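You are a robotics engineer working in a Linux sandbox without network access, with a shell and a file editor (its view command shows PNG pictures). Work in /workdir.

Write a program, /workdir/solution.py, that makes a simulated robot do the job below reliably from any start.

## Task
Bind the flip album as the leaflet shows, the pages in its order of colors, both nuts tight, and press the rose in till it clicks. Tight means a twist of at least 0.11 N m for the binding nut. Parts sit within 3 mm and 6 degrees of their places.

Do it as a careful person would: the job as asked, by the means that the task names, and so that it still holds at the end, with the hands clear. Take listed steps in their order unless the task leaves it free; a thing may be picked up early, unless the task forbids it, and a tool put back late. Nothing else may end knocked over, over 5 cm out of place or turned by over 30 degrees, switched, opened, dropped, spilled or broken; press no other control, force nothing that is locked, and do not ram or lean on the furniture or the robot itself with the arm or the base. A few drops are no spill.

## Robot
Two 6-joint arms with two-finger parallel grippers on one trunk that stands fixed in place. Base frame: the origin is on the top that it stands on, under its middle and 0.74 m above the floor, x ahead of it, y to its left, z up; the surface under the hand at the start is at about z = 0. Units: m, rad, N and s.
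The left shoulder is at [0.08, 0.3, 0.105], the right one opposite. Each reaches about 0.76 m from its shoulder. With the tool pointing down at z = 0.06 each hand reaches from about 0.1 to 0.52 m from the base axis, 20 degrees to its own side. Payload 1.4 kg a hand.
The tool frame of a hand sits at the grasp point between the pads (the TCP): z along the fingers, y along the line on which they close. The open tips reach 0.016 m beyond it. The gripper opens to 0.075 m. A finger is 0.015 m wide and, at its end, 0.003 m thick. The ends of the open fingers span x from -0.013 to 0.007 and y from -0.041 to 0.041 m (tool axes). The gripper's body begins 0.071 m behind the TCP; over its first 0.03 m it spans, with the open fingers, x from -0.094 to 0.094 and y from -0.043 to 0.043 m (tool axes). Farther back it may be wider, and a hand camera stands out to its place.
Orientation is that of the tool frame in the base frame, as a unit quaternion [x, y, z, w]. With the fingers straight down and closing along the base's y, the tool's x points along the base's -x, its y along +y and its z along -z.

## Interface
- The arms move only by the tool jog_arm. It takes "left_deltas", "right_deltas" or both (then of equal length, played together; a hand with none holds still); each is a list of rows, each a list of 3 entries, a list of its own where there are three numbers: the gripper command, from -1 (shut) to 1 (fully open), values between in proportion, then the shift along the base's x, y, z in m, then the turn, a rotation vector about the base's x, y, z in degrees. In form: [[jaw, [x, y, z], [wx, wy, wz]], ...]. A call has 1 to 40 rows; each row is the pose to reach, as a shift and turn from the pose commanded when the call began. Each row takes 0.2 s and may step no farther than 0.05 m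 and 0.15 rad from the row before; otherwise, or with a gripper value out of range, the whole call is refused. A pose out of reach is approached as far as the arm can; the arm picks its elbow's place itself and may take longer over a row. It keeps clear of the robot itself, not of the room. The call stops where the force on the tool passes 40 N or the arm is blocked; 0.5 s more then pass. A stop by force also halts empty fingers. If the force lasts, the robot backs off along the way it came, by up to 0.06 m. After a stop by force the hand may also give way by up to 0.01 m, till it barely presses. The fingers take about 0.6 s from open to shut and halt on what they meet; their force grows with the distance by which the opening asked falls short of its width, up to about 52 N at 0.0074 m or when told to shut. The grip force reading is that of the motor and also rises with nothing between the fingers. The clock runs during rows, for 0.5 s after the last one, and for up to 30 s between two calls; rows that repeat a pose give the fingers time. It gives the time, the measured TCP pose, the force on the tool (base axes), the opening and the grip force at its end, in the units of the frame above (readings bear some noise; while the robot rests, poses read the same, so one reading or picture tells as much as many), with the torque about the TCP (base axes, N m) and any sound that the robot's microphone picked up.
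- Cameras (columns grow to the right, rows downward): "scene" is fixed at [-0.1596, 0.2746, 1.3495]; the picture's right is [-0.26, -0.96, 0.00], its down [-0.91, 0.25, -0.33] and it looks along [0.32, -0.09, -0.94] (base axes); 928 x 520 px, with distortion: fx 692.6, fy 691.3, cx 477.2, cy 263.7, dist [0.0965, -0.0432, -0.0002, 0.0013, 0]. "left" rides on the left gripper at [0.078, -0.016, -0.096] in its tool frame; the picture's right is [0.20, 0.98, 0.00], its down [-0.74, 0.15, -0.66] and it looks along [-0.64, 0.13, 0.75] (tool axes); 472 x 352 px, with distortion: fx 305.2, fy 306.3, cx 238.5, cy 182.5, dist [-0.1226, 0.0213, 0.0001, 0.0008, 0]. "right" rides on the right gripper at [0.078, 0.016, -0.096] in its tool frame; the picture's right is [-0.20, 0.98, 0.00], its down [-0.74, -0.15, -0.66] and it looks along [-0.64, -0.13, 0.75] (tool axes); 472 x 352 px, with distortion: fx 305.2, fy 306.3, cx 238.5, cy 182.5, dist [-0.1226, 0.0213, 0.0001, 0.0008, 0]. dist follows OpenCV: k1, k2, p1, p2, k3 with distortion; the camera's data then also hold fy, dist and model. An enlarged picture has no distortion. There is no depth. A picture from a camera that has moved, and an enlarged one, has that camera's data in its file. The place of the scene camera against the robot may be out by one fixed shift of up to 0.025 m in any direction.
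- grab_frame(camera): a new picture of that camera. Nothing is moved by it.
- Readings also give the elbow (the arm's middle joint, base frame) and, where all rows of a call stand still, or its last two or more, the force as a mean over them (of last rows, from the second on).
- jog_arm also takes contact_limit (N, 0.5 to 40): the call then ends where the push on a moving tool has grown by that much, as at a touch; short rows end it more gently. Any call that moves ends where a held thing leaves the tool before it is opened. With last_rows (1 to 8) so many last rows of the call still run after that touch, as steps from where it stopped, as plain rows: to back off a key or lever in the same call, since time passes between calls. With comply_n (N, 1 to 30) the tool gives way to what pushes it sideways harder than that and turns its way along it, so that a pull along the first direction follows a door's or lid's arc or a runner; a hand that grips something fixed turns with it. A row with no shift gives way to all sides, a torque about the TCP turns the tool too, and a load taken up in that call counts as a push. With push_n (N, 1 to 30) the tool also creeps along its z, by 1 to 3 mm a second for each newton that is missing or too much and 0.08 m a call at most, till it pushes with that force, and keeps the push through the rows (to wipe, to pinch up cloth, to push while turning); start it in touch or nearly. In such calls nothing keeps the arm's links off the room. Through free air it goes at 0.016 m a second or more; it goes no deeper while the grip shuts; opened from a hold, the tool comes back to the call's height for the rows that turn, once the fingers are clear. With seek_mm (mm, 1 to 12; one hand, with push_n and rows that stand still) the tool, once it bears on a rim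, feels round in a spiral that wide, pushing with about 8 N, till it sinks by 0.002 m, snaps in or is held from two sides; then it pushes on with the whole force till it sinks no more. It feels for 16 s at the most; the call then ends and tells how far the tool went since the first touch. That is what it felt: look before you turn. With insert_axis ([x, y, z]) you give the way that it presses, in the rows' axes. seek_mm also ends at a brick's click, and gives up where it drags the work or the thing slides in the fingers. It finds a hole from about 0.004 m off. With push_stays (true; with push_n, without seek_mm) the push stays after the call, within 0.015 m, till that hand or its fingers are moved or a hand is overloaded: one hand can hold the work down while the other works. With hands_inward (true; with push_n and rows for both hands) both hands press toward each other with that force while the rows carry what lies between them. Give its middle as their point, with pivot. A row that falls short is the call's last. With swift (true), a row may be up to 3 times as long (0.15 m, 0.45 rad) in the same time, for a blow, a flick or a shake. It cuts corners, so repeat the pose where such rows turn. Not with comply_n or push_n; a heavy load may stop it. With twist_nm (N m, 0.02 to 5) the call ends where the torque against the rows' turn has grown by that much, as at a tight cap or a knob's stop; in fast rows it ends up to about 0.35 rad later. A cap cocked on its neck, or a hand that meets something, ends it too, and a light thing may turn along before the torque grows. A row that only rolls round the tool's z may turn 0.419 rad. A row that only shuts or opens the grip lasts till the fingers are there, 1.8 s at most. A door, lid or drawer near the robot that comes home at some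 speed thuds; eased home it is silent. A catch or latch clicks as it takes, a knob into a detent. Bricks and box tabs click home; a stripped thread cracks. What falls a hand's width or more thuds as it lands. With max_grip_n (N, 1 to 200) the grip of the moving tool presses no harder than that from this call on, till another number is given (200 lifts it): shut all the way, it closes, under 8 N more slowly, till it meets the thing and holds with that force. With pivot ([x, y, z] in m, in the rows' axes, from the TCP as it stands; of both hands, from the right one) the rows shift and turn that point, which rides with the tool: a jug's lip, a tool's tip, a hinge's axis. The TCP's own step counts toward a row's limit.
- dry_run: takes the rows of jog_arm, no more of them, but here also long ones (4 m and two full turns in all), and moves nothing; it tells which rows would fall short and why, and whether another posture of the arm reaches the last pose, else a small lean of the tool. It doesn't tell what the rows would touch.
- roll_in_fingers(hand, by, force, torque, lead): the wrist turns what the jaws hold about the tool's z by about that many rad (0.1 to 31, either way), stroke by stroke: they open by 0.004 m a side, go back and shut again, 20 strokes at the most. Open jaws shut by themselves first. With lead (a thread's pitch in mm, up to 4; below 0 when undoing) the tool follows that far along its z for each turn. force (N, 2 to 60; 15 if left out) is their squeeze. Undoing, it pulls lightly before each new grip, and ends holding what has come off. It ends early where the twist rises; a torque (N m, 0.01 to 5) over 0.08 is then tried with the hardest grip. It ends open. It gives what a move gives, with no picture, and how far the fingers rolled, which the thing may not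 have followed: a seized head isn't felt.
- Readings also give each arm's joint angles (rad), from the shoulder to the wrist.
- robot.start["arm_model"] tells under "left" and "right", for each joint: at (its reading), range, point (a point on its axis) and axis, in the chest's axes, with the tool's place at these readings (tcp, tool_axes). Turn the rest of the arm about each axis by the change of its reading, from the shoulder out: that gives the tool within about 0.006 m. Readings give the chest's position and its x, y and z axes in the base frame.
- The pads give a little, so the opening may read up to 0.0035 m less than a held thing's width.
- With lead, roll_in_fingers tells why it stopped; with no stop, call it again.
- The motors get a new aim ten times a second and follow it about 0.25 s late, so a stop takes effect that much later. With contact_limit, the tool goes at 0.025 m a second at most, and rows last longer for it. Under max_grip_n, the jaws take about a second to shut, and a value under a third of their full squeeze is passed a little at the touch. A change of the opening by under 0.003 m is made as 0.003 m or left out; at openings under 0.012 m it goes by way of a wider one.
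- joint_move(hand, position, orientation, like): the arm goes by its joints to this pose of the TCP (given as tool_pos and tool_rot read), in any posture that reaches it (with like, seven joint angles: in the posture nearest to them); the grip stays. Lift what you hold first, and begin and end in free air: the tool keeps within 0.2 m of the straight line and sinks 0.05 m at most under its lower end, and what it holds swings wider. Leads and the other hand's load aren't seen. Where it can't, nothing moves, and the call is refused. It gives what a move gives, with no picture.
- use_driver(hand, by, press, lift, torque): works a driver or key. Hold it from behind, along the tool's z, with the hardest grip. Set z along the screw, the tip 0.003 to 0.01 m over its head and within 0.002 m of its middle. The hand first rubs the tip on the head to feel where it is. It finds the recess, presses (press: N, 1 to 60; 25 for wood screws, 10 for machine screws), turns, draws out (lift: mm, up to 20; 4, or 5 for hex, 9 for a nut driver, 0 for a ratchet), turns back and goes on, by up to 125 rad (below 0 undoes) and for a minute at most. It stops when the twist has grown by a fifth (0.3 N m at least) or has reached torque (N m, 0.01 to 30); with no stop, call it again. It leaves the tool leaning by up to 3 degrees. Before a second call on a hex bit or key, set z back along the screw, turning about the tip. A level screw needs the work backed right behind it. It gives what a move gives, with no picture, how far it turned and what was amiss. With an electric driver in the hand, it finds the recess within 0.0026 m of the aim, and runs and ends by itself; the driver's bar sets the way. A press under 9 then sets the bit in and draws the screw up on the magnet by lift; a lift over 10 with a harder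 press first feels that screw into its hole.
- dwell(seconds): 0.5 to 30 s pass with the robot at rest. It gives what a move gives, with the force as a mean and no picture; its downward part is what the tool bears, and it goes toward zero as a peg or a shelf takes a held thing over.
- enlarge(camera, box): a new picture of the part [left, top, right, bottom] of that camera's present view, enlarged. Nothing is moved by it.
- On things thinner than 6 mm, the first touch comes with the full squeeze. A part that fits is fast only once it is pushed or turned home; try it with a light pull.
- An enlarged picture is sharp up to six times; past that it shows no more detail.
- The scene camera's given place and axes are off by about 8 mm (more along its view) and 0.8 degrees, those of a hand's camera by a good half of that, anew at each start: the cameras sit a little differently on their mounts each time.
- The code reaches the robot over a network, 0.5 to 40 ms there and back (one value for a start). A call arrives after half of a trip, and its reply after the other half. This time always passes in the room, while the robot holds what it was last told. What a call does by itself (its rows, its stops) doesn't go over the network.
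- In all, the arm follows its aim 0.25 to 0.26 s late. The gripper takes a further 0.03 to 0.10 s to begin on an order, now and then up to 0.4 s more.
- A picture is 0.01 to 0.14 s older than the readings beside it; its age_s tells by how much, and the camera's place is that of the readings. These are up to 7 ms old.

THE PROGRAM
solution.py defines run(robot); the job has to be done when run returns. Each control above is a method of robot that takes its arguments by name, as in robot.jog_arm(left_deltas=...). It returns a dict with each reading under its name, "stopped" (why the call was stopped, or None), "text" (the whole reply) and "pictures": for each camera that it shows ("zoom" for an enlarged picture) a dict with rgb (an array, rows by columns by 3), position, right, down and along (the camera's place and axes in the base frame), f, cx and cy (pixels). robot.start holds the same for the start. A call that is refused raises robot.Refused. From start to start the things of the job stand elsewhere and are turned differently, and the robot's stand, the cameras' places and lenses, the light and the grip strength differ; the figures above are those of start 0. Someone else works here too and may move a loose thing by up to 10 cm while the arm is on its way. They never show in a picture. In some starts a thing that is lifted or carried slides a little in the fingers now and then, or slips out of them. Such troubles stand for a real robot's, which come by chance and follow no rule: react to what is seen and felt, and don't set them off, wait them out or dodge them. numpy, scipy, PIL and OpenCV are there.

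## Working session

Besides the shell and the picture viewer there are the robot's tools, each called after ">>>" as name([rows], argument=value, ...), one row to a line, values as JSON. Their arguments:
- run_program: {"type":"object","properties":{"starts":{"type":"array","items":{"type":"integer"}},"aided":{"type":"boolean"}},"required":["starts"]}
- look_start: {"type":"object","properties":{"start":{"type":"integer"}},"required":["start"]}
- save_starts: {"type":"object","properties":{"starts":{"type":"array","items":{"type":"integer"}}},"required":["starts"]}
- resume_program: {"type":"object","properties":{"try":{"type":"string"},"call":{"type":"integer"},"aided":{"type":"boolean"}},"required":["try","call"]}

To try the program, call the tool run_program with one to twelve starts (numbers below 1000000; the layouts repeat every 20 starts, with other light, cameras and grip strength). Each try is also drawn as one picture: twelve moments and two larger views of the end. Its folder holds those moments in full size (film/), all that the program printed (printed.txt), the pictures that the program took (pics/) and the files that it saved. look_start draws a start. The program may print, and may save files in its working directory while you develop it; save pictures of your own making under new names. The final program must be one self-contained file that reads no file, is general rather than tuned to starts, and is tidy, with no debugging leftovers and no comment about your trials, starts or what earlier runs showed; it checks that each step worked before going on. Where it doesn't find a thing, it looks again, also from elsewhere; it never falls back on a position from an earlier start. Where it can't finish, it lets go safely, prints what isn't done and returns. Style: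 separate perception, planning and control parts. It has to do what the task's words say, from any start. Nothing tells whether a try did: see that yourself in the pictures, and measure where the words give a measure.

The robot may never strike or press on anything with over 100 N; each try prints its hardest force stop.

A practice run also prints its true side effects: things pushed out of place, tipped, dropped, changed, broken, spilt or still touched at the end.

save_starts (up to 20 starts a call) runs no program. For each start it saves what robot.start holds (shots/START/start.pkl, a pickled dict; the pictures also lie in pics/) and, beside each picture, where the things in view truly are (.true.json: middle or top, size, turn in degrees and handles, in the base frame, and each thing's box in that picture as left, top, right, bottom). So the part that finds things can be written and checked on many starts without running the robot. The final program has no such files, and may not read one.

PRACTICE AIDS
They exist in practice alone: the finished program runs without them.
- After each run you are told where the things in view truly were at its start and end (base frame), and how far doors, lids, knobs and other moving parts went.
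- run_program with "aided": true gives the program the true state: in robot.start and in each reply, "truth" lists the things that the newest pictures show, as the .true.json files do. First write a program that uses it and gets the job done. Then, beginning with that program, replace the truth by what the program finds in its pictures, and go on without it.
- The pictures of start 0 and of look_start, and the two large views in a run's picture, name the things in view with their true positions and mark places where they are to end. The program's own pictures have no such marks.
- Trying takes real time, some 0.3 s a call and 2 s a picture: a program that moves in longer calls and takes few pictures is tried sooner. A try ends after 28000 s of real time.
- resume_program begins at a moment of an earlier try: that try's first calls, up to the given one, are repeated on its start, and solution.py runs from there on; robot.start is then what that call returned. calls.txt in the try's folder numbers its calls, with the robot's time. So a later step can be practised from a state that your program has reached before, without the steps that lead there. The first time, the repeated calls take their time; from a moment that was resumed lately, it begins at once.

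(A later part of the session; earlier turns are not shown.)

>>> resume_program(try="030_start12", call=894, aided=true)

```text
start 12: the program ran to its end; ended at 1159 s after 29 calls; force stops 0; side effects: album nut1 is still touched; picture: runs/033_start12/film.png
truly, at the start (base frame, m): back cover middle [0.278, 0.164, 0.033], turned -72.0 degrees; spacer strip middle [0.443, 0.248, 0.017], turned -1.0 degrees; album page middle [0.342, -0.025, 0.019], turned -91.0 degrees; spacer strip middle [0.442, 0.205, 0.017], turned -1.0 degrees; album page middle [0.264, 0.347, 0.019], turned -91.0 degrees; spacer strip middle [0.441, 0.162, 0.017], turned -1.0 degrees; album page middle [0.428, -0.027, 0.019], turned -91.0 degrees; spacer strip middle [0.44, 0.119, 0.017], turned -1.0 degrees; album page middle [0.436, 0.343, 0.019], turned -91.0 degrees; spacer strip middle [0.439, 0.076, 0.017], turned -1.0 degrees; album page middle [0.256, -0.023, 0.017], turned -91.0 degrees; front cover middle [0.35, 0.349, 0.017], turned -91.0 degrees; binding nut middle [0.313, -0.169, 0.015], turned -33.0 degrees; binding nut middle [0.207, -0.183, 0.015], turned -75.0 degrees; paper rose middle [0.336, 0.432, 0.016], turned -133.0 degrees; page rest middle [0.35, 0.349, 0.011], turned -91.0 degrees
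truly, at the end (base frame, m): back cover middle [0.272, 0.181, 0.033], turned -143.0 degrees; spacer strip middle [0.284, 0.165, 0.012], turned -144.0 degrees; album page middle [0.269, 0.179, 0.017], turned -143.0 degrees; spacer strip middle [0.285, 0.165, 0.019], turned -144.0 degrees; album page middle [0.269, 0.178, 0.024], turned -144.0 degrees; spacer strip middle [0.284, 0.165, 0.026], turned -143.0 degrees; album page middle [0.27, 0.178, 0.031], turned -143.0 degrees; spacer strip middle [0.285, 0.165, 0.033], turned -143.0 degrees; album page middle [0.269, 0.178, 0.038], turned -143.0 degrees; spacer strip middle [0.285, 0.165, 0.04], turned -144.0 degrees; album page middle [0.27, 0.179, 0.043], turned -143.0 degrees; front cover middle [0.273, 0.181, 0.047], turned -143.0 degrees; binding nut middle [0.32, 0.192, 0.057], turned -45.0 degrees; binding nut middle [0.207, -0.183, 0.015], turned -75.0 degrees; spacer rest middle [0.441, 0.171, 0.011], turned -91.0 degrees; page rest middle [0.35, 0.349, 0.011], turned -91.0 degrees
```

```bash
cd /workdir && cut -c1-300 runs/033_start12/log.txt | grep -v '== check'
```

```text
c897 push -0.0 [0.3 -1.8 -2.7] [-2.4 4.9 22.3] [0.28 0.63 -0.02] 0.0207 58.7 album [0.276, 0.165] -125 t0 nut [0.319, 0.19, 0.058] 95 rel 220
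c899 1.0 56.0 [1 -2.4 -3.5] [-3.5 5.8 21.7] [0.35 0.37 0.22] 0.0211 59 album [0.276, 0.164] -126 t0 nut [0.319, 0.189, 0.058] 39 rel 165
c901 69 68.2 [1.2 -2.9 -5.6] [-0.4 3 23.1] [0.51 0.44 0.08] 0.0207 58.9 album [0.276, 0.164] -126 t0 nut [0.319, 0.189, 0.058] 37 rel 163
c903 80 79.0 [1.5 -3.2 -6.2] [-0.9 1.8 23.3] [0.53 0.36 0.13] 0.0207 59.1 album [0.276, 0.164] -126 t0 nut [0.319, 0.188, 0.058] 29 rel 155
c905 92 90.2 [1.6 -3.5 -6.3] [-1.5 2.1 22.8] [0.49 0.25 0.17] 0.0203 59.3 album [0.276, 0.164] -126 t0 nut [0.319, 0.188, 0.058] 18 rel 144
c907 103 101.6 [1.9 -3.6 -6.8] [-2.1 0.3 23.5] [0.43 0.13 0.2] 0.0203 58.7 album [0.276, 0.164] -127 t0 nut [0.319, 0.188, 0.057] 9 rel 136
c909 115 112.8 [2.1 -3.9 -7.2] [-1.2 1.1 23.5] [0.36 0.17 0.28] 0.0203 58.8 album [0.276, 0.164] -127 t0 nut [0.319, 0.188, 0.057] -1 rel 126
c911 126 124.2 [1.9 -3.8 -7.6] [0.2 -0.1 23.4] [0.28 0.05 0.29] 0.0207 59.4 album [0.276, 0.165] -128 t0 nut [0.319, 0.188, 0.057] -10 rel 118
c913 138 135.6 [2.1 -3.8 -8.7] [-0.2 -0.8 24.3] [0.14 -0.01 0.28] 0.0207 59.1 album [0.276, 0.165] -128 t0 nut [0.319, 0.188, 0.057] -13 rel 115
c915 149 147.6 [2.7 -4.1 -8.7] [-0.9 -1.1 23.9] [0.02 0.11 0.19] 0.0207 59.1 album [0.276, 0.165] -129 t0 nut [0.32, 0.188, 0.057] -15 rel 114
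c917 160 158.2 [3.1 -4.9 -8.7] [-0.5 -1 23.3] [-0.12 0.05 0.31] 0.0203 59.2 album [0.276, 0.166] -129 t0 nut [0.32, 0.188, 0.057] -18 rel 111
c919 172 169.1 [3.5 -4.6 -9] [-1.1 -1.6 23.9] [-0.09 0.17 0.39] 0.0203 58.9 album [0.276, 0.166] -130 t0 nut [0.32, 0.188, 0.057] -27 rel 103
c921 183 -179.0 [3 -3 -9.5] [-2.3 -0.7 23.7] [-0.04 0.36 0.36] 0.0207 58.8 album [0.274, 0.173] -136 t0 nut [0.32, 0.19, 0.057] -37 rel 99
c923 195 -167.3 [3.4 0.3 -9.8] [-2.4 -1.5 23.4] [-0.03 0.13 0.31] 0.0207 59.1 album [0.272, 0.181] -143 t0 nut [0.32, 0.192, 0.057] -45 rel 98
```

```bash
cd /workdir && ls -la src dev && wc -l src/* && cat src/a_geometry.py src/b_parts.py src/b_robot.py
```

```text
dev:
total 228
drwxr-xr-x  2 agent agent 4096 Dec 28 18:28 .
drwxr-xr-x 11 agent agent 4096 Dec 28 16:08 ..
-rw-r--r--  1 agent agent 1666 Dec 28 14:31 an5.py
-rw-r--r--  1 agent agent 1008 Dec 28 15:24 an6.py
-rw-r--r--  1 agent agent  518 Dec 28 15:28 an7.py
-rw-r--r--  1 agent agent  646 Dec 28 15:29 an8.py
-rw-r--r--  1 agent agent 1306 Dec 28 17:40 an9.py
-rwxr-xr-x  1 agent agent  194 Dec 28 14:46 build.sh
-rw-r--r--  1 agent agent 2525 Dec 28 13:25 cal1.py
-rw-r--r--  1 agent agent 2140 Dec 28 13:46 cal2.py
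-rw-r--r--  1 agent agent 1908 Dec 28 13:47 cal3.py
-rw-r--r--  1 agent agent 2357 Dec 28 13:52 cal4.py
-rw-r--r--  1 agent agent 1236 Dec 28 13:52 colstat.py
-rw-r--r--  1 agent agent  853 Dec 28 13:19 e1.py
-rw-r--r--  1 agent agent 1680 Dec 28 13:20 e2.py
-rw-r--r--  1 agent agent 2025 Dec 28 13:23 e3.py
-rw-r--r--  1 agent agent 1952 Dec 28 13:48 e4.py
-rw-r--r--  1 agent agent 1338 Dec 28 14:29 e5.py
-rw-r--r--  1 agent agent 2004 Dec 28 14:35 e6.py
-rw-r--r--  1 agent agent 1470 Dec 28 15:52 e7.py
-rw-r--r--  1 agent agent  965 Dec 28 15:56 e8.py
-rw-r--r--  1 agent agent 3856 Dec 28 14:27 fing1.py
-rw-r--r--  1 agent agent 2171 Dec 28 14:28 fing2.py
-rw-r--r--  1 agent agent 4801 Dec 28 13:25 fit0.py
-rw-r--r--  1 agent agent 4111 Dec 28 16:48 hooks.py
-rw-r--r--  1 agent agent 1770 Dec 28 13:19 kin0.py
-rw-r--r--  1 agent agent 1170 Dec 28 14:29 lag.py
-rw-r--r--  1 agent agent 1446 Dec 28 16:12 lint.py
-rw-r--r--  1 agent agent 3397 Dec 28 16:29 load.py
-rw-r--r--  1 agent agent   57 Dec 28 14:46 m1.py
-rw-r--r--  1 agent agent  908 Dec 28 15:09 m2.py
-rw-r--r--  1 agent agent  191 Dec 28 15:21 m3.py
-rw-r--r--  1 agent agent 1025 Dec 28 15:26 m4.py
-rw-r--r--  1 agent agent  703 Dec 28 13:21 mont.py
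-rw-r--r--  1 agent agent  522 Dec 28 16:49 n1.py
-rw-r--r--  1 agent agent 2044 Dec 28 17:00 n2.py
-rw-r--r--  1 agent agent 2074 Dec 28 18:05 n3.py
-rw-r--r--  1 agent agent 1578 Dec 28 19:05 n4.py
-rw-r--r--  1 agent agent  520 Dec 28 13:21 rect.py
-rw-r--r--  1 agent agent  970 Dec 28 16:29 show.py
-rw-r--r--  1 agent agent  497 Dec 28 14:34 t1.py
-rw-r--r--  1 agent agent 1092 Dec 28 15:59 t10.py
-rw-r--r--  1 agent agent  899 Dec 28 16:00 t11.py
-rw-r--r--  1 agent agent 2006 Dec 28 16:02 t12.py
-rw-r--r--  1 agent agent  890 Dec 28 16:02 t13.py
-rw-r--r--  1 agent agent  838 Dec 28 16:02 t14.py
-rw-r--r--  1 agent agent 1628 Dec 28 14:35 t2.py
-rw-r--r--  1 agent agent 1832 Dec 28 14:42 t3.py
-rw-r--r--  1 agent agent  548 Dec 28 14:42 t4.py
-rw-r--r--  1 agent agent  823 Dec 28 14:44 t5.py
-rw-r--r--  1 agent agent 1267 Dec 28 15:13 t6.py
-rw-r--r--  1 agent agent  327 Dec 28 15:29 t7.py
-rw-r--r--  1 agent agent  349 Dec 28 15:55 t8.py
-rw-r--r--  1 agent agent 1371 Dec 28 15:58 t9.py
-rw-r--r--  1 agent agent 1421 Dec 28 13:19 x0.py

src:
total 132
drwxr-xr-x  2 agent agent  4096 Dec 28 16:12 .
drwxr-xr-x 11 agent agent  4096 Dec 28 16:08 ..
-rw-r--r--  1 agent agent  3077 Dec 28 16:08 a_geometry.py
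-rw-r--r--  1 agent agent  7523 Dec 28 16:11 b_parts.py
-rw-r--r--  1 agent agent  7356 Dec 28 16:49 b_robot.py
-rw-r--r--  1 agent agent 12441 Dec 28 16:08 c_view.py
-rw-r--r--  1 agent agent  6613 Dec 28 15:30 d_boards.py
-rw-r--r--  1 agent agent  8697 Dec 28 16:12 d_turned.py
-rw-r--r--  1 agent agent  3498 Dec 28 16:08 e_calibration.py
-rw-r--r--  1 agent agent  7150 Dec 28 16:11 e_world.py
-rw-r--r--  1 agent agent 10225 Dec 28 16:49 f_plan.py
-rw-r--r--  1 agent agent  8105 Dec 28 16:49 g_control.py
-rw-r--r--  1 agent agent  8441 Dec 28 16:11 h_look.py
-rw-r--r--  1 agent agent 10335 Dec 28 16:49 i_handle.py
-rw-r--r--  1 agent agent  7901 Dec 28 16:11 j_stack.py
-rw-r--r--  1 agent agent   354 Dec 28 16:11 y_job.py
   128 src/a_geometry.py
   147 src/b_parts.py
   146 src/b_robot.py
   232 src/c_view.py
   125 src/d_boards.py
   143 src/d_turned.py
    63 src/e_calibration.py
   169 src/e_world.py
   198 src/f_plan.py
   167 src/g_control.py
   161 src/h_look.py
   198 src/i_handle.py
   162 src/j_stack.py
    13 src/y_job.py
  2052 total
"""Binds the flip album: stacks spacers, pages and cover on the posts, tightens both nuts, presses the rose in.

Parts of this file: geometry, part models, perception, calibration, planning, control, the job.
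Poses are 4 x 4 matrices in metres. The world frame has the table top at z = 0.
"""
import copy
import functools
import itertools
import weakref

import cv2
import numpy as np
from scipy.spatial.transform import Rotation

# ---------------------------------------------------------------------------------------------- geometry

MM = 1e-3
DEG = np.pi / 180
EX, EY, EZ = np.eye(3)


def turn(vector):
    return cv2.Rodrigues(np.asarray(vector, float))[0]


def turn_vector(rotation):
    axis = np.array([rotation[2, 1] - rotation[1, 2], rotation[0, 2] - rotation[2, 0], rotation[1, 0] - rotation[0, 1]])
    cosine, sine = (np.trace(rotation) - 1) / 2, np.sqrt(axis @ axis) / 2
    if cosine < -0.99:
        return Rotation.from_matrix(rotation).as_rotvec()
    return axis / 2 * (np.arctan2(sine, cosine) / sine if sine > 1e-9 else 1.0)


def pose(rotation=None, position=(0, 0, 0)):
    result = np.eye(4)
    if rotation is not None:
        result[:3, :3] = rotation
    result[:3, 3] = position
    return result


def flat_pose(x, y, z, yaw):
    return pose(turn(EZ * yaw), (x, y, z))


def inverse(p):
    return pose(p[:3, :3].T, -p[:3, :3].T @ p[:3, 3])


def apply(p, points):
    return np.asarray(points, float) @ p[:3, :3].T + p[:3, 3]


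def lowest(p, points):
    return float(apply(p, points)[:, 2].min())


def shifted(p, offset):
    return pose(p[:3, :3], p[:3, 3] + offset)


def raised(p, height):
    return shifted(p, EZ * height)


def pose_from(vector):
    return pose(turn(vector[3:]), vector[:3])


def pose_vector(p):
    return np.r_[p[:3, 3], turn_vector(p[:3, :3])]


def between(a, b, part):
    rotation = turn(turn_vector(b[:3, :3] @ a[:3, :3].T) * part) @ a[:3, :3]
    return pose(rotation, a[:3, 3] + (b[:3, 3] - a[:3, 3]) * part)


def gap_between(a, b, lever=0.04):
    gap = pose_vector(inverse(a) @ b)
    return length(np.r_[gap[:3], gap[3:] * lever])


def nearest_rotation(matrix):
    u, _, vt = np.linalg.svd(matrix)
    return u @ vt


def yaw_of(p):
    return np.arctan2(p[1, 0], p[0, 0])


def tilt_of(p):
    return np.arccos(np.clip(p[2, 2], -1, 1))


def levelled(p, z=None):
    return flat_pose(p[0, 3], p[1, 3], p[2, 3] if z is None else z, yaw_of(p))


def wrap(angle):
    return (angle + np.pi) % (2 * np.pi) - np.pi


def unit(vector):
    return vector / (np.linalg.norm(vector, axis=-1, keepdims=True) + 1e-12)


def length(vector):
    return float(np.linalg.norm(vector))


def skew(v):
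    return np.array([[0, -v[2], v[1]], [v[2], 0, -v[0]], [-v[1], v[0], 0]])


def adjoint(p):
    """Carries a small motion (shift, turn) from the frame p to the frame that p is given in."""
    result = np.zeros((6, 6))
    result[:3, :3] = result[3:, 3:] = p[:3, :3]
    result[:3, 3:] = skew(p[:3, 3]) @ p[:3, :3]
    return result


def pose_information(*spreads):
    return np.diag(1 / np.square(spreads))


# ------------------------------------------------------------------------------------------- part models
# A board's frame lies in the middle of its underside: x along it, y toward its spine, z up.

MAT_TOP = 6 * MM
REST_TOP = 15 * MM
HALF_LENGTH = 65 * MM
HOLE_X = 45 * MM
HOLE_Y = 20 * MM
POST_TOP = 53 * MM
ROSE_HOLE = np.array([40, -10, 4]) * MM
PAGE_ORDER = ("pink", "yellow", "green", "blue", "purple")
LAYERS = [name for page in PAGE_ORDER for name in ("spacer", page)] + ["front"]
TAB_Y = {"pink": 16, "yellow": 7.25, "green": -1.5, "blue": -10.25, "purple": -19}


class Edges:
    """Groups of points on the edges of a board, each with the direction in which the board's own colour lies."""

    def __init__(self, groups):
        rows = np.vstack(groups)
        self.points = rows[:, :3] * MM
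        self.inward = np.c_[rows[:, 3:5], np.zeros(len(rows))]
        self.wall = rows[:, 5] * MM
        self.on_print = rows[:, 6] > 0
        self.group = np.concatenate([np.full(len(group), index) for index, group in enumerate(groups)])
        self.weight = np.sqrt(15 / np.bincount(self.group))[self.group] * np.where(self.on_print, 0.6, 1.0)

    @staticmethod
    def line(a, b, z, inward, wall=0.0, on_print=False):
        a, b = np.array(a, float), np.array(b, float)
        count = max(6, int(length(b - a) / 2.5))
        along = (np.arange(count)[:, None] + 0.5) / count
        return np.c_[a + (b - a) * along, np.tile([z, *inward, wall, on_print], (count, 1))]

    @staticmethod
    def box(x0, x1, y0, y1, z, corner, colour_inside=True, **more):
        s = 1 if colour_inside else -1
        return [Edges.line((x0 + corner, y0), (x1 - corner, y0), z, (0, s), **more),
                Edges.line((x0 + corner, y1), (x1 - corner, y1), z, (0, -s), **more),
                Edges.line((x0, y0 + corner), (x0, y1 - corner), z, (s, 0), **more),
                Edges.line((x1, y0 + corner), (x1, y1 - corner), z, (-s, 0), **more)]

    @staticmethod
    def hole(x, y, radius, z):
        angle = np.arange(14) * 2 * np.pi / 14
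        out = np.c_[np.cos(angle), np.sin(angle)]
        return [np.c_[out * radius + (x, y), np.full(14, z), out, np.zeros((14, 2))]]


def patch(xs, ys, z):
    return np.array([(x, y, z) for x in xs for y in ys], float).reshape(-1, 3) * MM


class Board:
    """A flat part: cover, page or spacer. Sizes are given in mm.

    Besides its edges it has points that show its colour and, on a cover, points that lie on light paper.
    """

    def __init__(self, name, colour, half_width, thickness, panel=0.0):
        self.name, self.colour = name, colour
        self.half_width, self.thickness, self.height = half_width * MM, thickness * MM, (thickness + panel) * MM
        self.width = 2 * self.half_width
        self.hole_y = 0.0 if name == "spacer" else HOLE_Y
        top = thickness + panel + 0.5
        groups = Edges.box(-65, 65, -half_width, half_width, thickness, 1.5 if name == "spacer" else 5, wall=thickness)
        self.coloured, self.light = patch(range(-30, 31, 10), [self.hole_y / MM], thickness), patch([], [], 0)
        if name != "back":
            groups += Edges.hole(-45, self.hole_y / MM, 2.9, thickness) + Edges.hole(45, self.hole_y / MM, 2.9, thickness)
        if name in TAB_Y:
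            groups[3] = groups[3][np.abs(groups[3][:, 1] - TAB_Y[name]) > 7.5]
            groups += Edges.box(-54.3, 54.3, -21.95, 6.3, top, 2, on_print=True)
            groups += Edges.box(-56, 56, -23.8, 8.05, top, 2, False, wall=panel, on_print=True)
            self.coloured = np.vstack([self.coloured, patch((-20, -17, 17, 20), (-17, -14, -2, 1), top)])
        elif name == "back":
            groups += Edges.box(-56, 56, -23.8, 8.05, top, 2, False, wall=panel, on_print=True)
            self.light = patch((-52, -20, -17, 17, 20, 52), (-18, 2), top)
        elif name == "front":
            groups += Edges.hole(40, -10, 3.2, thickness)
            groups += Edges.box(-57.1, 19.1, -20.05, 2.15, top, 3, False, on_print=True)
            self.coloured = np.vstack([self.coloured, patch((25, 57), (-18, -8, 2), thickness)])
            self.light = patch(range(-50, 15, 9), (-18, 0), top)
        self.edges = Edges(groups)
        self.bounds = np.array([(-65, -half_width, 0), (73 if name in TAB_Y else 65, half_width, thickness + panel)]) * MM
        low, high = self.bounds
        self.points = np.array([(x, y, z) for x in np.linspace(low[0], high[0], 7) for y in (low[1], 0, high[1]) for z in (0, high[2])])

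    def corners(self, margin=0.0):
        x, y = HALF_LENGTH + margin, self.half_width + margin
        return np.array([(sx * x, sy * y, z) for z in (0, self.thickness) for sx in (-1, 1) for sy in (-1, 1)])

    def holes(self):
        return np.array([(x, self.hole_y, 0) for x in (-HOLE_X, HOLE_X)])


BOARDS = {board.name: board for board in (
    Board("back", "red", 28, 4, 4), Board("front", "red", 28, 4), Board("spacer", "wood", 8, 4),
    Board("purple", "purple", 28, 3), Board("pink", "red", 28, 3, 4),
    *(Board(name, name, 28, 3, 4) for name in ("yellow", "green", "blue")))}


class Piece:
    """A convex turned solid: its profile as (radius, z) from below, its colour and how true its outline is."""

    def __init__(self, profile, colour, roughness=0.0):
        self.profile, self.colour, self.roughness = np.array(profile, float) * MM, colour, roughness * MM


class Turned:
    """A round part. Its frame lies on its axis, at the height where the fingers take it."""

    def __init__(self, name, pieces, width, tilts, main_colours):
        self.name, self.pieces, self.width, self.main_colours = name, pieces, width * MM, main_colours
        self.tilts = np.array(tilts) * DEG
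        self.points = np.vstack([turned_points(piece.profile) for piece in pieces])
        self.bounds = np.array([self.points.min(0), self.points.max(0)])
        self.foot, self.top = self.bounds[:, 2]
        self.attitudes = [turn(EZ * heading * DEG) @ turn(EY * tilt * DEG)
                          for tilt in tilts for heading in (range(0, 360, 30) if tilt % 180 else [0])]

    def standing(self, rotation, floor):
        """The height of its frame when it rests on a floor."""
        return floor - (self.points @ rotation[2]).min()

    def unrest(self, place):
        """The angle between a pose and the nearest one in which it rests on a level floor."""
        return float(np.abs(self.tilts - tilt_of(place)).min())


def ring(count):
    angle = np.arange(count) * 2 * np.pi / count
    return np.c_[np.cos(angle), np.sin(angle)]


def turned_points(profile, count=16):
    return np.array([(*(radius * out), z) for radius, z in profile for out in (ring(count) if radius else [np.zeros(2)])])


POST_THREAD = Piece([(2.5, 43.5), (2.5, 51.5), (1.35, 53), (0, 53)], "brass")
NUT = Turned("nut", [Piece([(0, -13.1), (3.25, -13.05), (0, -13)], "hole"),
                     Piece([(0, -13), (8, -13), (8, -7), (0, -7)], "brass"),
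                     Piece([(0, -7), (8, -7), (11.2, -3.9), (11.2, 3.6), (10.1, 5), (0, 5)], "brass", 0.3),
                     Piece([(0, 5), (3.25, 5.05), (0, 5.1)], "hole")], 22, (0, 90, 180), {"brass": 1, "hole": 2})
ROSE = Turned("rose", [Piece([(0, -11), (2.2, -11), (3, -10.2), (3, -7), (0, -7)], "wood"),
                       Piece([(0, -7), (8.7, -7), (10.25, -5.6), (10.25, -5.3), (0, -5.3)], "leaf"),
                       Piece([(0, -5.3), (9, -5.3), (11.4, 4.1), (6, 8), (0, 8)], "paper", 0.9)], 22, (0, 27, 90, 180),
              {"leaf": 3, "paper": 1})
# ------------------------------------------------------------------------------------------- robot model

FULL_OPENING = 75 * MM
TIP = 16 * MM
TIP_HALF_WIDTH = 6.5 * MM
POINTING_DOWN = np.diag([-1.0, 1, -1])
# The outline of the finger on the +y side in the tool's frame, with y counted from its pad.
FINGER_OUTLINE = np.array([(8, 22.1, -50), (7.6, 6.8, -12.1), (6.7, 2.5, 16), (6.7, 0, 16), (-6.4, -0.3, 16),
                           (-53.9, 2.2, -38)]) * MM
# Cross sections of a finger: z, x from, x to, y from, y to.
FINGER_SECTIONS = np.array([(16, -6.5, 6.7, 0, 2.6), (-12, -31, 7.6, 0, 7), (-53, -60, 8, 2, 25),
                            (-72, -60, 8, 2, 25)]) * MM
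PALM = np.array([(x, y, z) for x in (-60, 8) for y in (-75, 75) for z in (-80, -67)]) * MM


def on_finger(points, side, opening):
    return (points + EY * opening / 2) * (1, side, 1)


def section_corners(sections):
    return np.array([(x, y, z) for z, x0, x1, y0, y1 in sections for x in (x0, x1) for y in (y0, y1)])


@functools.lru_cache(maxsize=64)
def hand_points(opening):
    """Points on the fingers, the gripper's body and the camera, in the tool's frame."""
    heights = np.array([16, 12, 7, 0, -8, -18, -30, -42, -56]) * MM
    sections = np.stack([np.interp(-heights, -FINGER_SECTIONS[:, 0], column) for column in FINGER_SECTIONS.T], 1)
    finger = np.array([(x, y, z) for z, x0, x1, y0, y1 in sections
                       for x in np.linspace(x0, x1, 2 + int((x1 - x0) / 0.012)) for y in (y0, y1)])
    body = np.array([(x, y, z) for x in (-85, -55, -25, 10) for y in (-50, 0, 50) for z in (-71, -130)]) * MM
    camera = np.array([(x, y, z) for x in (55, 100) for y in (-38, 0, 38) for z in (-80, -125)]) * MM
    return np.vstack([on_finger(finger, -1, opening), on_finger(finger, 1, opening), body, camera])


def hand_rotation(heading, tilt=0.0):
    """Fingers down, camera looking toward the heading; with a tilt the fingers point that way, too."""
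    return turn(EZ * heading) @ turn(-EY * tilt) @ POINTING_DOWN


class Chain:
    """An arm's kinematics as its readings have it."""

    USED = [0, 1, 3, 4, 5, 6]
    SAG_RESERVE = np.array([0, 0, 0, 0.045, 0, 0])
    LINK_MASSES = np.array([1.4, 1.0, 0.4, 0.4, 0.7])

    def __init__(self, start, side):
        model, chest = start["arm_model"][side], np.array(start["chest position"])
        self.rest = np.array(model["at"])[self.USED]
        self.low, self.high = np.array(model["range"])[self.USED].T
        self.high = self.high - self.SAG_RESERVE
        self.points = np.array(model["point"])[self.USED] + chest
        self.axes = unit(np.array(model["axis"])[self.USED])
        self.tool = pose(nearest_rotation(np.array(model["tool_axes"]).T), np.array(model["tcp"]) + chest)
        self.screws = np.zeros((6, 4, 4))
        for screw, axis, point in zip(self.screws, self.axes, self.points):
            screw[:3, :3], screw[:3, 3] = skew(axis), np.cross(point, axis)

    def frames(self, joints):
        """The tool's pose, and a point on each joint's axis with its direction."""
        angles = (joints - self.rest)[:, None, None]
        links = np.eye(4) + np.sin(angles) * self.screws + (1 - np.cos(angles)) * (self.screws @ self.screws)
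        for index in range(1, 6):
            links[index] = links[index - 1] @ links[index]
        points = np.einsum("jab,jb->ja", links[:, :3, :3], self.points) + links[:, :3, 3]
        return links[5] @ self.tool, points, np.einsum("jab,jb->ja", links[:, :3, :3], self.axes)

    def hand(self, joints):
        return self.frames(joints)[0]

    def weight_torques(self, joints):
        tool, p, axes = self.frames(joints)
        centres = np.array([(p[1] + p[2]) / 2, (p[2] + p[3]) / 2, p[3], p[4], (p[5] + tool[:3, 3]) / 2])
        carried = (np.arange(5) >= np.arange(6)[:, None] - 1) * self.LINK_MASSES
        levers = carried @ centres - carried.sum(1)[:, None] * p
        return 9.8 * (levers[:, 0] * axes[:, 1] - levers[:, 1] * axes[:, 0])

    def margin(self, joints):
        return float(np.minimum(joints - self.low, self.high - joints).min())

    def nearest(self, goal, joints, lever=0.1, spare=0.03):
        """The joint angles that bring the hand nearest to a goal, and by how much it misses.

        The lever turns errors of rotation into lengths; a short one lets the hand lean to get there.
        """
        weights, low, high = np.repeat([1.0, lever], 3), self.low + spare, self.high - spare
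        joints = np.clip(joints, low, high)
        for _ in range(40):
            hand, points, axes = self.frames(joints)
            error = weights * np.r_[goal[:3, 3] - hand[:3, 3], turn_vector(goal[:3, :3] @ hand[:3, :3].T)]
            slopes = np.c_[np.cross(axes, hand[:3, 3] - points), axes].T * weights[:, None]
            damping = np.eye(6) * (1e-9 + 0.002 * length(error) * lever)
            step = np.linalg.solve(slopes.T @ slopes + damping, slopes.T @ error)
            slopes[:, ((joints <= low) & (step < 0)) | ((joints >= high) & (step > 0))] = 0
            step = np.linalg.solve(slopes.T @ slopes + damping, slopes.T @ error)
            if np.abs(step).max() < 2e-5:
                break
            joints = np.clip(joints + step * min(1.0, 0.4 / np.abs(step).max()), low, high)
        return joints, length(error)

    def solve(self, goal, spare=0.03):
        """The joint angles for a pose of the hand, or None."""
        seed = np.array([-self.bearing(goal[:3, 3]), 0.2, 1.8, 1.0, np.pi / 2, 0.0])
        seed[5] = wrap(yaw_of(goal) - yaw_of(self.hand(seed)))
        joints, miss = self.nearest(goal, seed, spare=spare)
        return joints if miss < 0.3 * MM else None

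    def bearing(self, point):
        return np.arctan2(point[1] - self.points[0, 1], point[0] - self.points[0, 0])

    def radius(self, point):
        return length(point[:2] - self.points[0, :2])

    def around(self, radius, bearing, z=0.0):
        return np.array([*(self.points[0, :2] + radius * np.array([np.cos(bearing), np.sin(bearing)])), z])


class CalibratedChain(Chain):
    """The arm as it truly stands: base, joint zeros, sag under its own weight and hand are all a little off."""

    USUAL = np.r_[np.zeros(12), np.repeat([0.04, 1.15], 3) * DEG, 0, 0, 1.5 * MM, np.zeros(3)]
    SPREAD = np.r_[np.repeat([5 * MM, 0.7 * DEG], 3), np.repeat([1.2, 2.5], 3) * DEG,
                   np.repeat([0.03, 0.3], 3) * DEG, np.repeat([1.2 * MM, 0.4 * DEG], 3)]

    def __init__(self, start, side):
        super().__init__(start, side)
        self.plain = Chain(start, side)
        self.adopt(self.USUAL)

    def adopt(self, errors):
        self.errors = errors
        self.base, self.flange = pose_from(errors[:6]), pose_from(errors[18:])

    def frames(self, joints):
        sag = self.errors[12:18] * self.plain.weight_torques(joints)
        tool, points, axes = self.plain.frames(joints + self.errors[6:12] + sag)
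        return self.base @ tool @ self.flange, apply(self.base, points), axes @ self.base[:3, :3].T

    def sensitivity(self, joints):
        """The hand's pose, and its small motion in the world for a change of each of the errors."""
        hand, points, axes = self.frames(joints)
        screws = np.c_[np.cross(points, axes), axes].T
        return hand, np.hstack([np.eye(6), screws, screws * self.plain.weight_torques(joints), adjoint(hand)])
```

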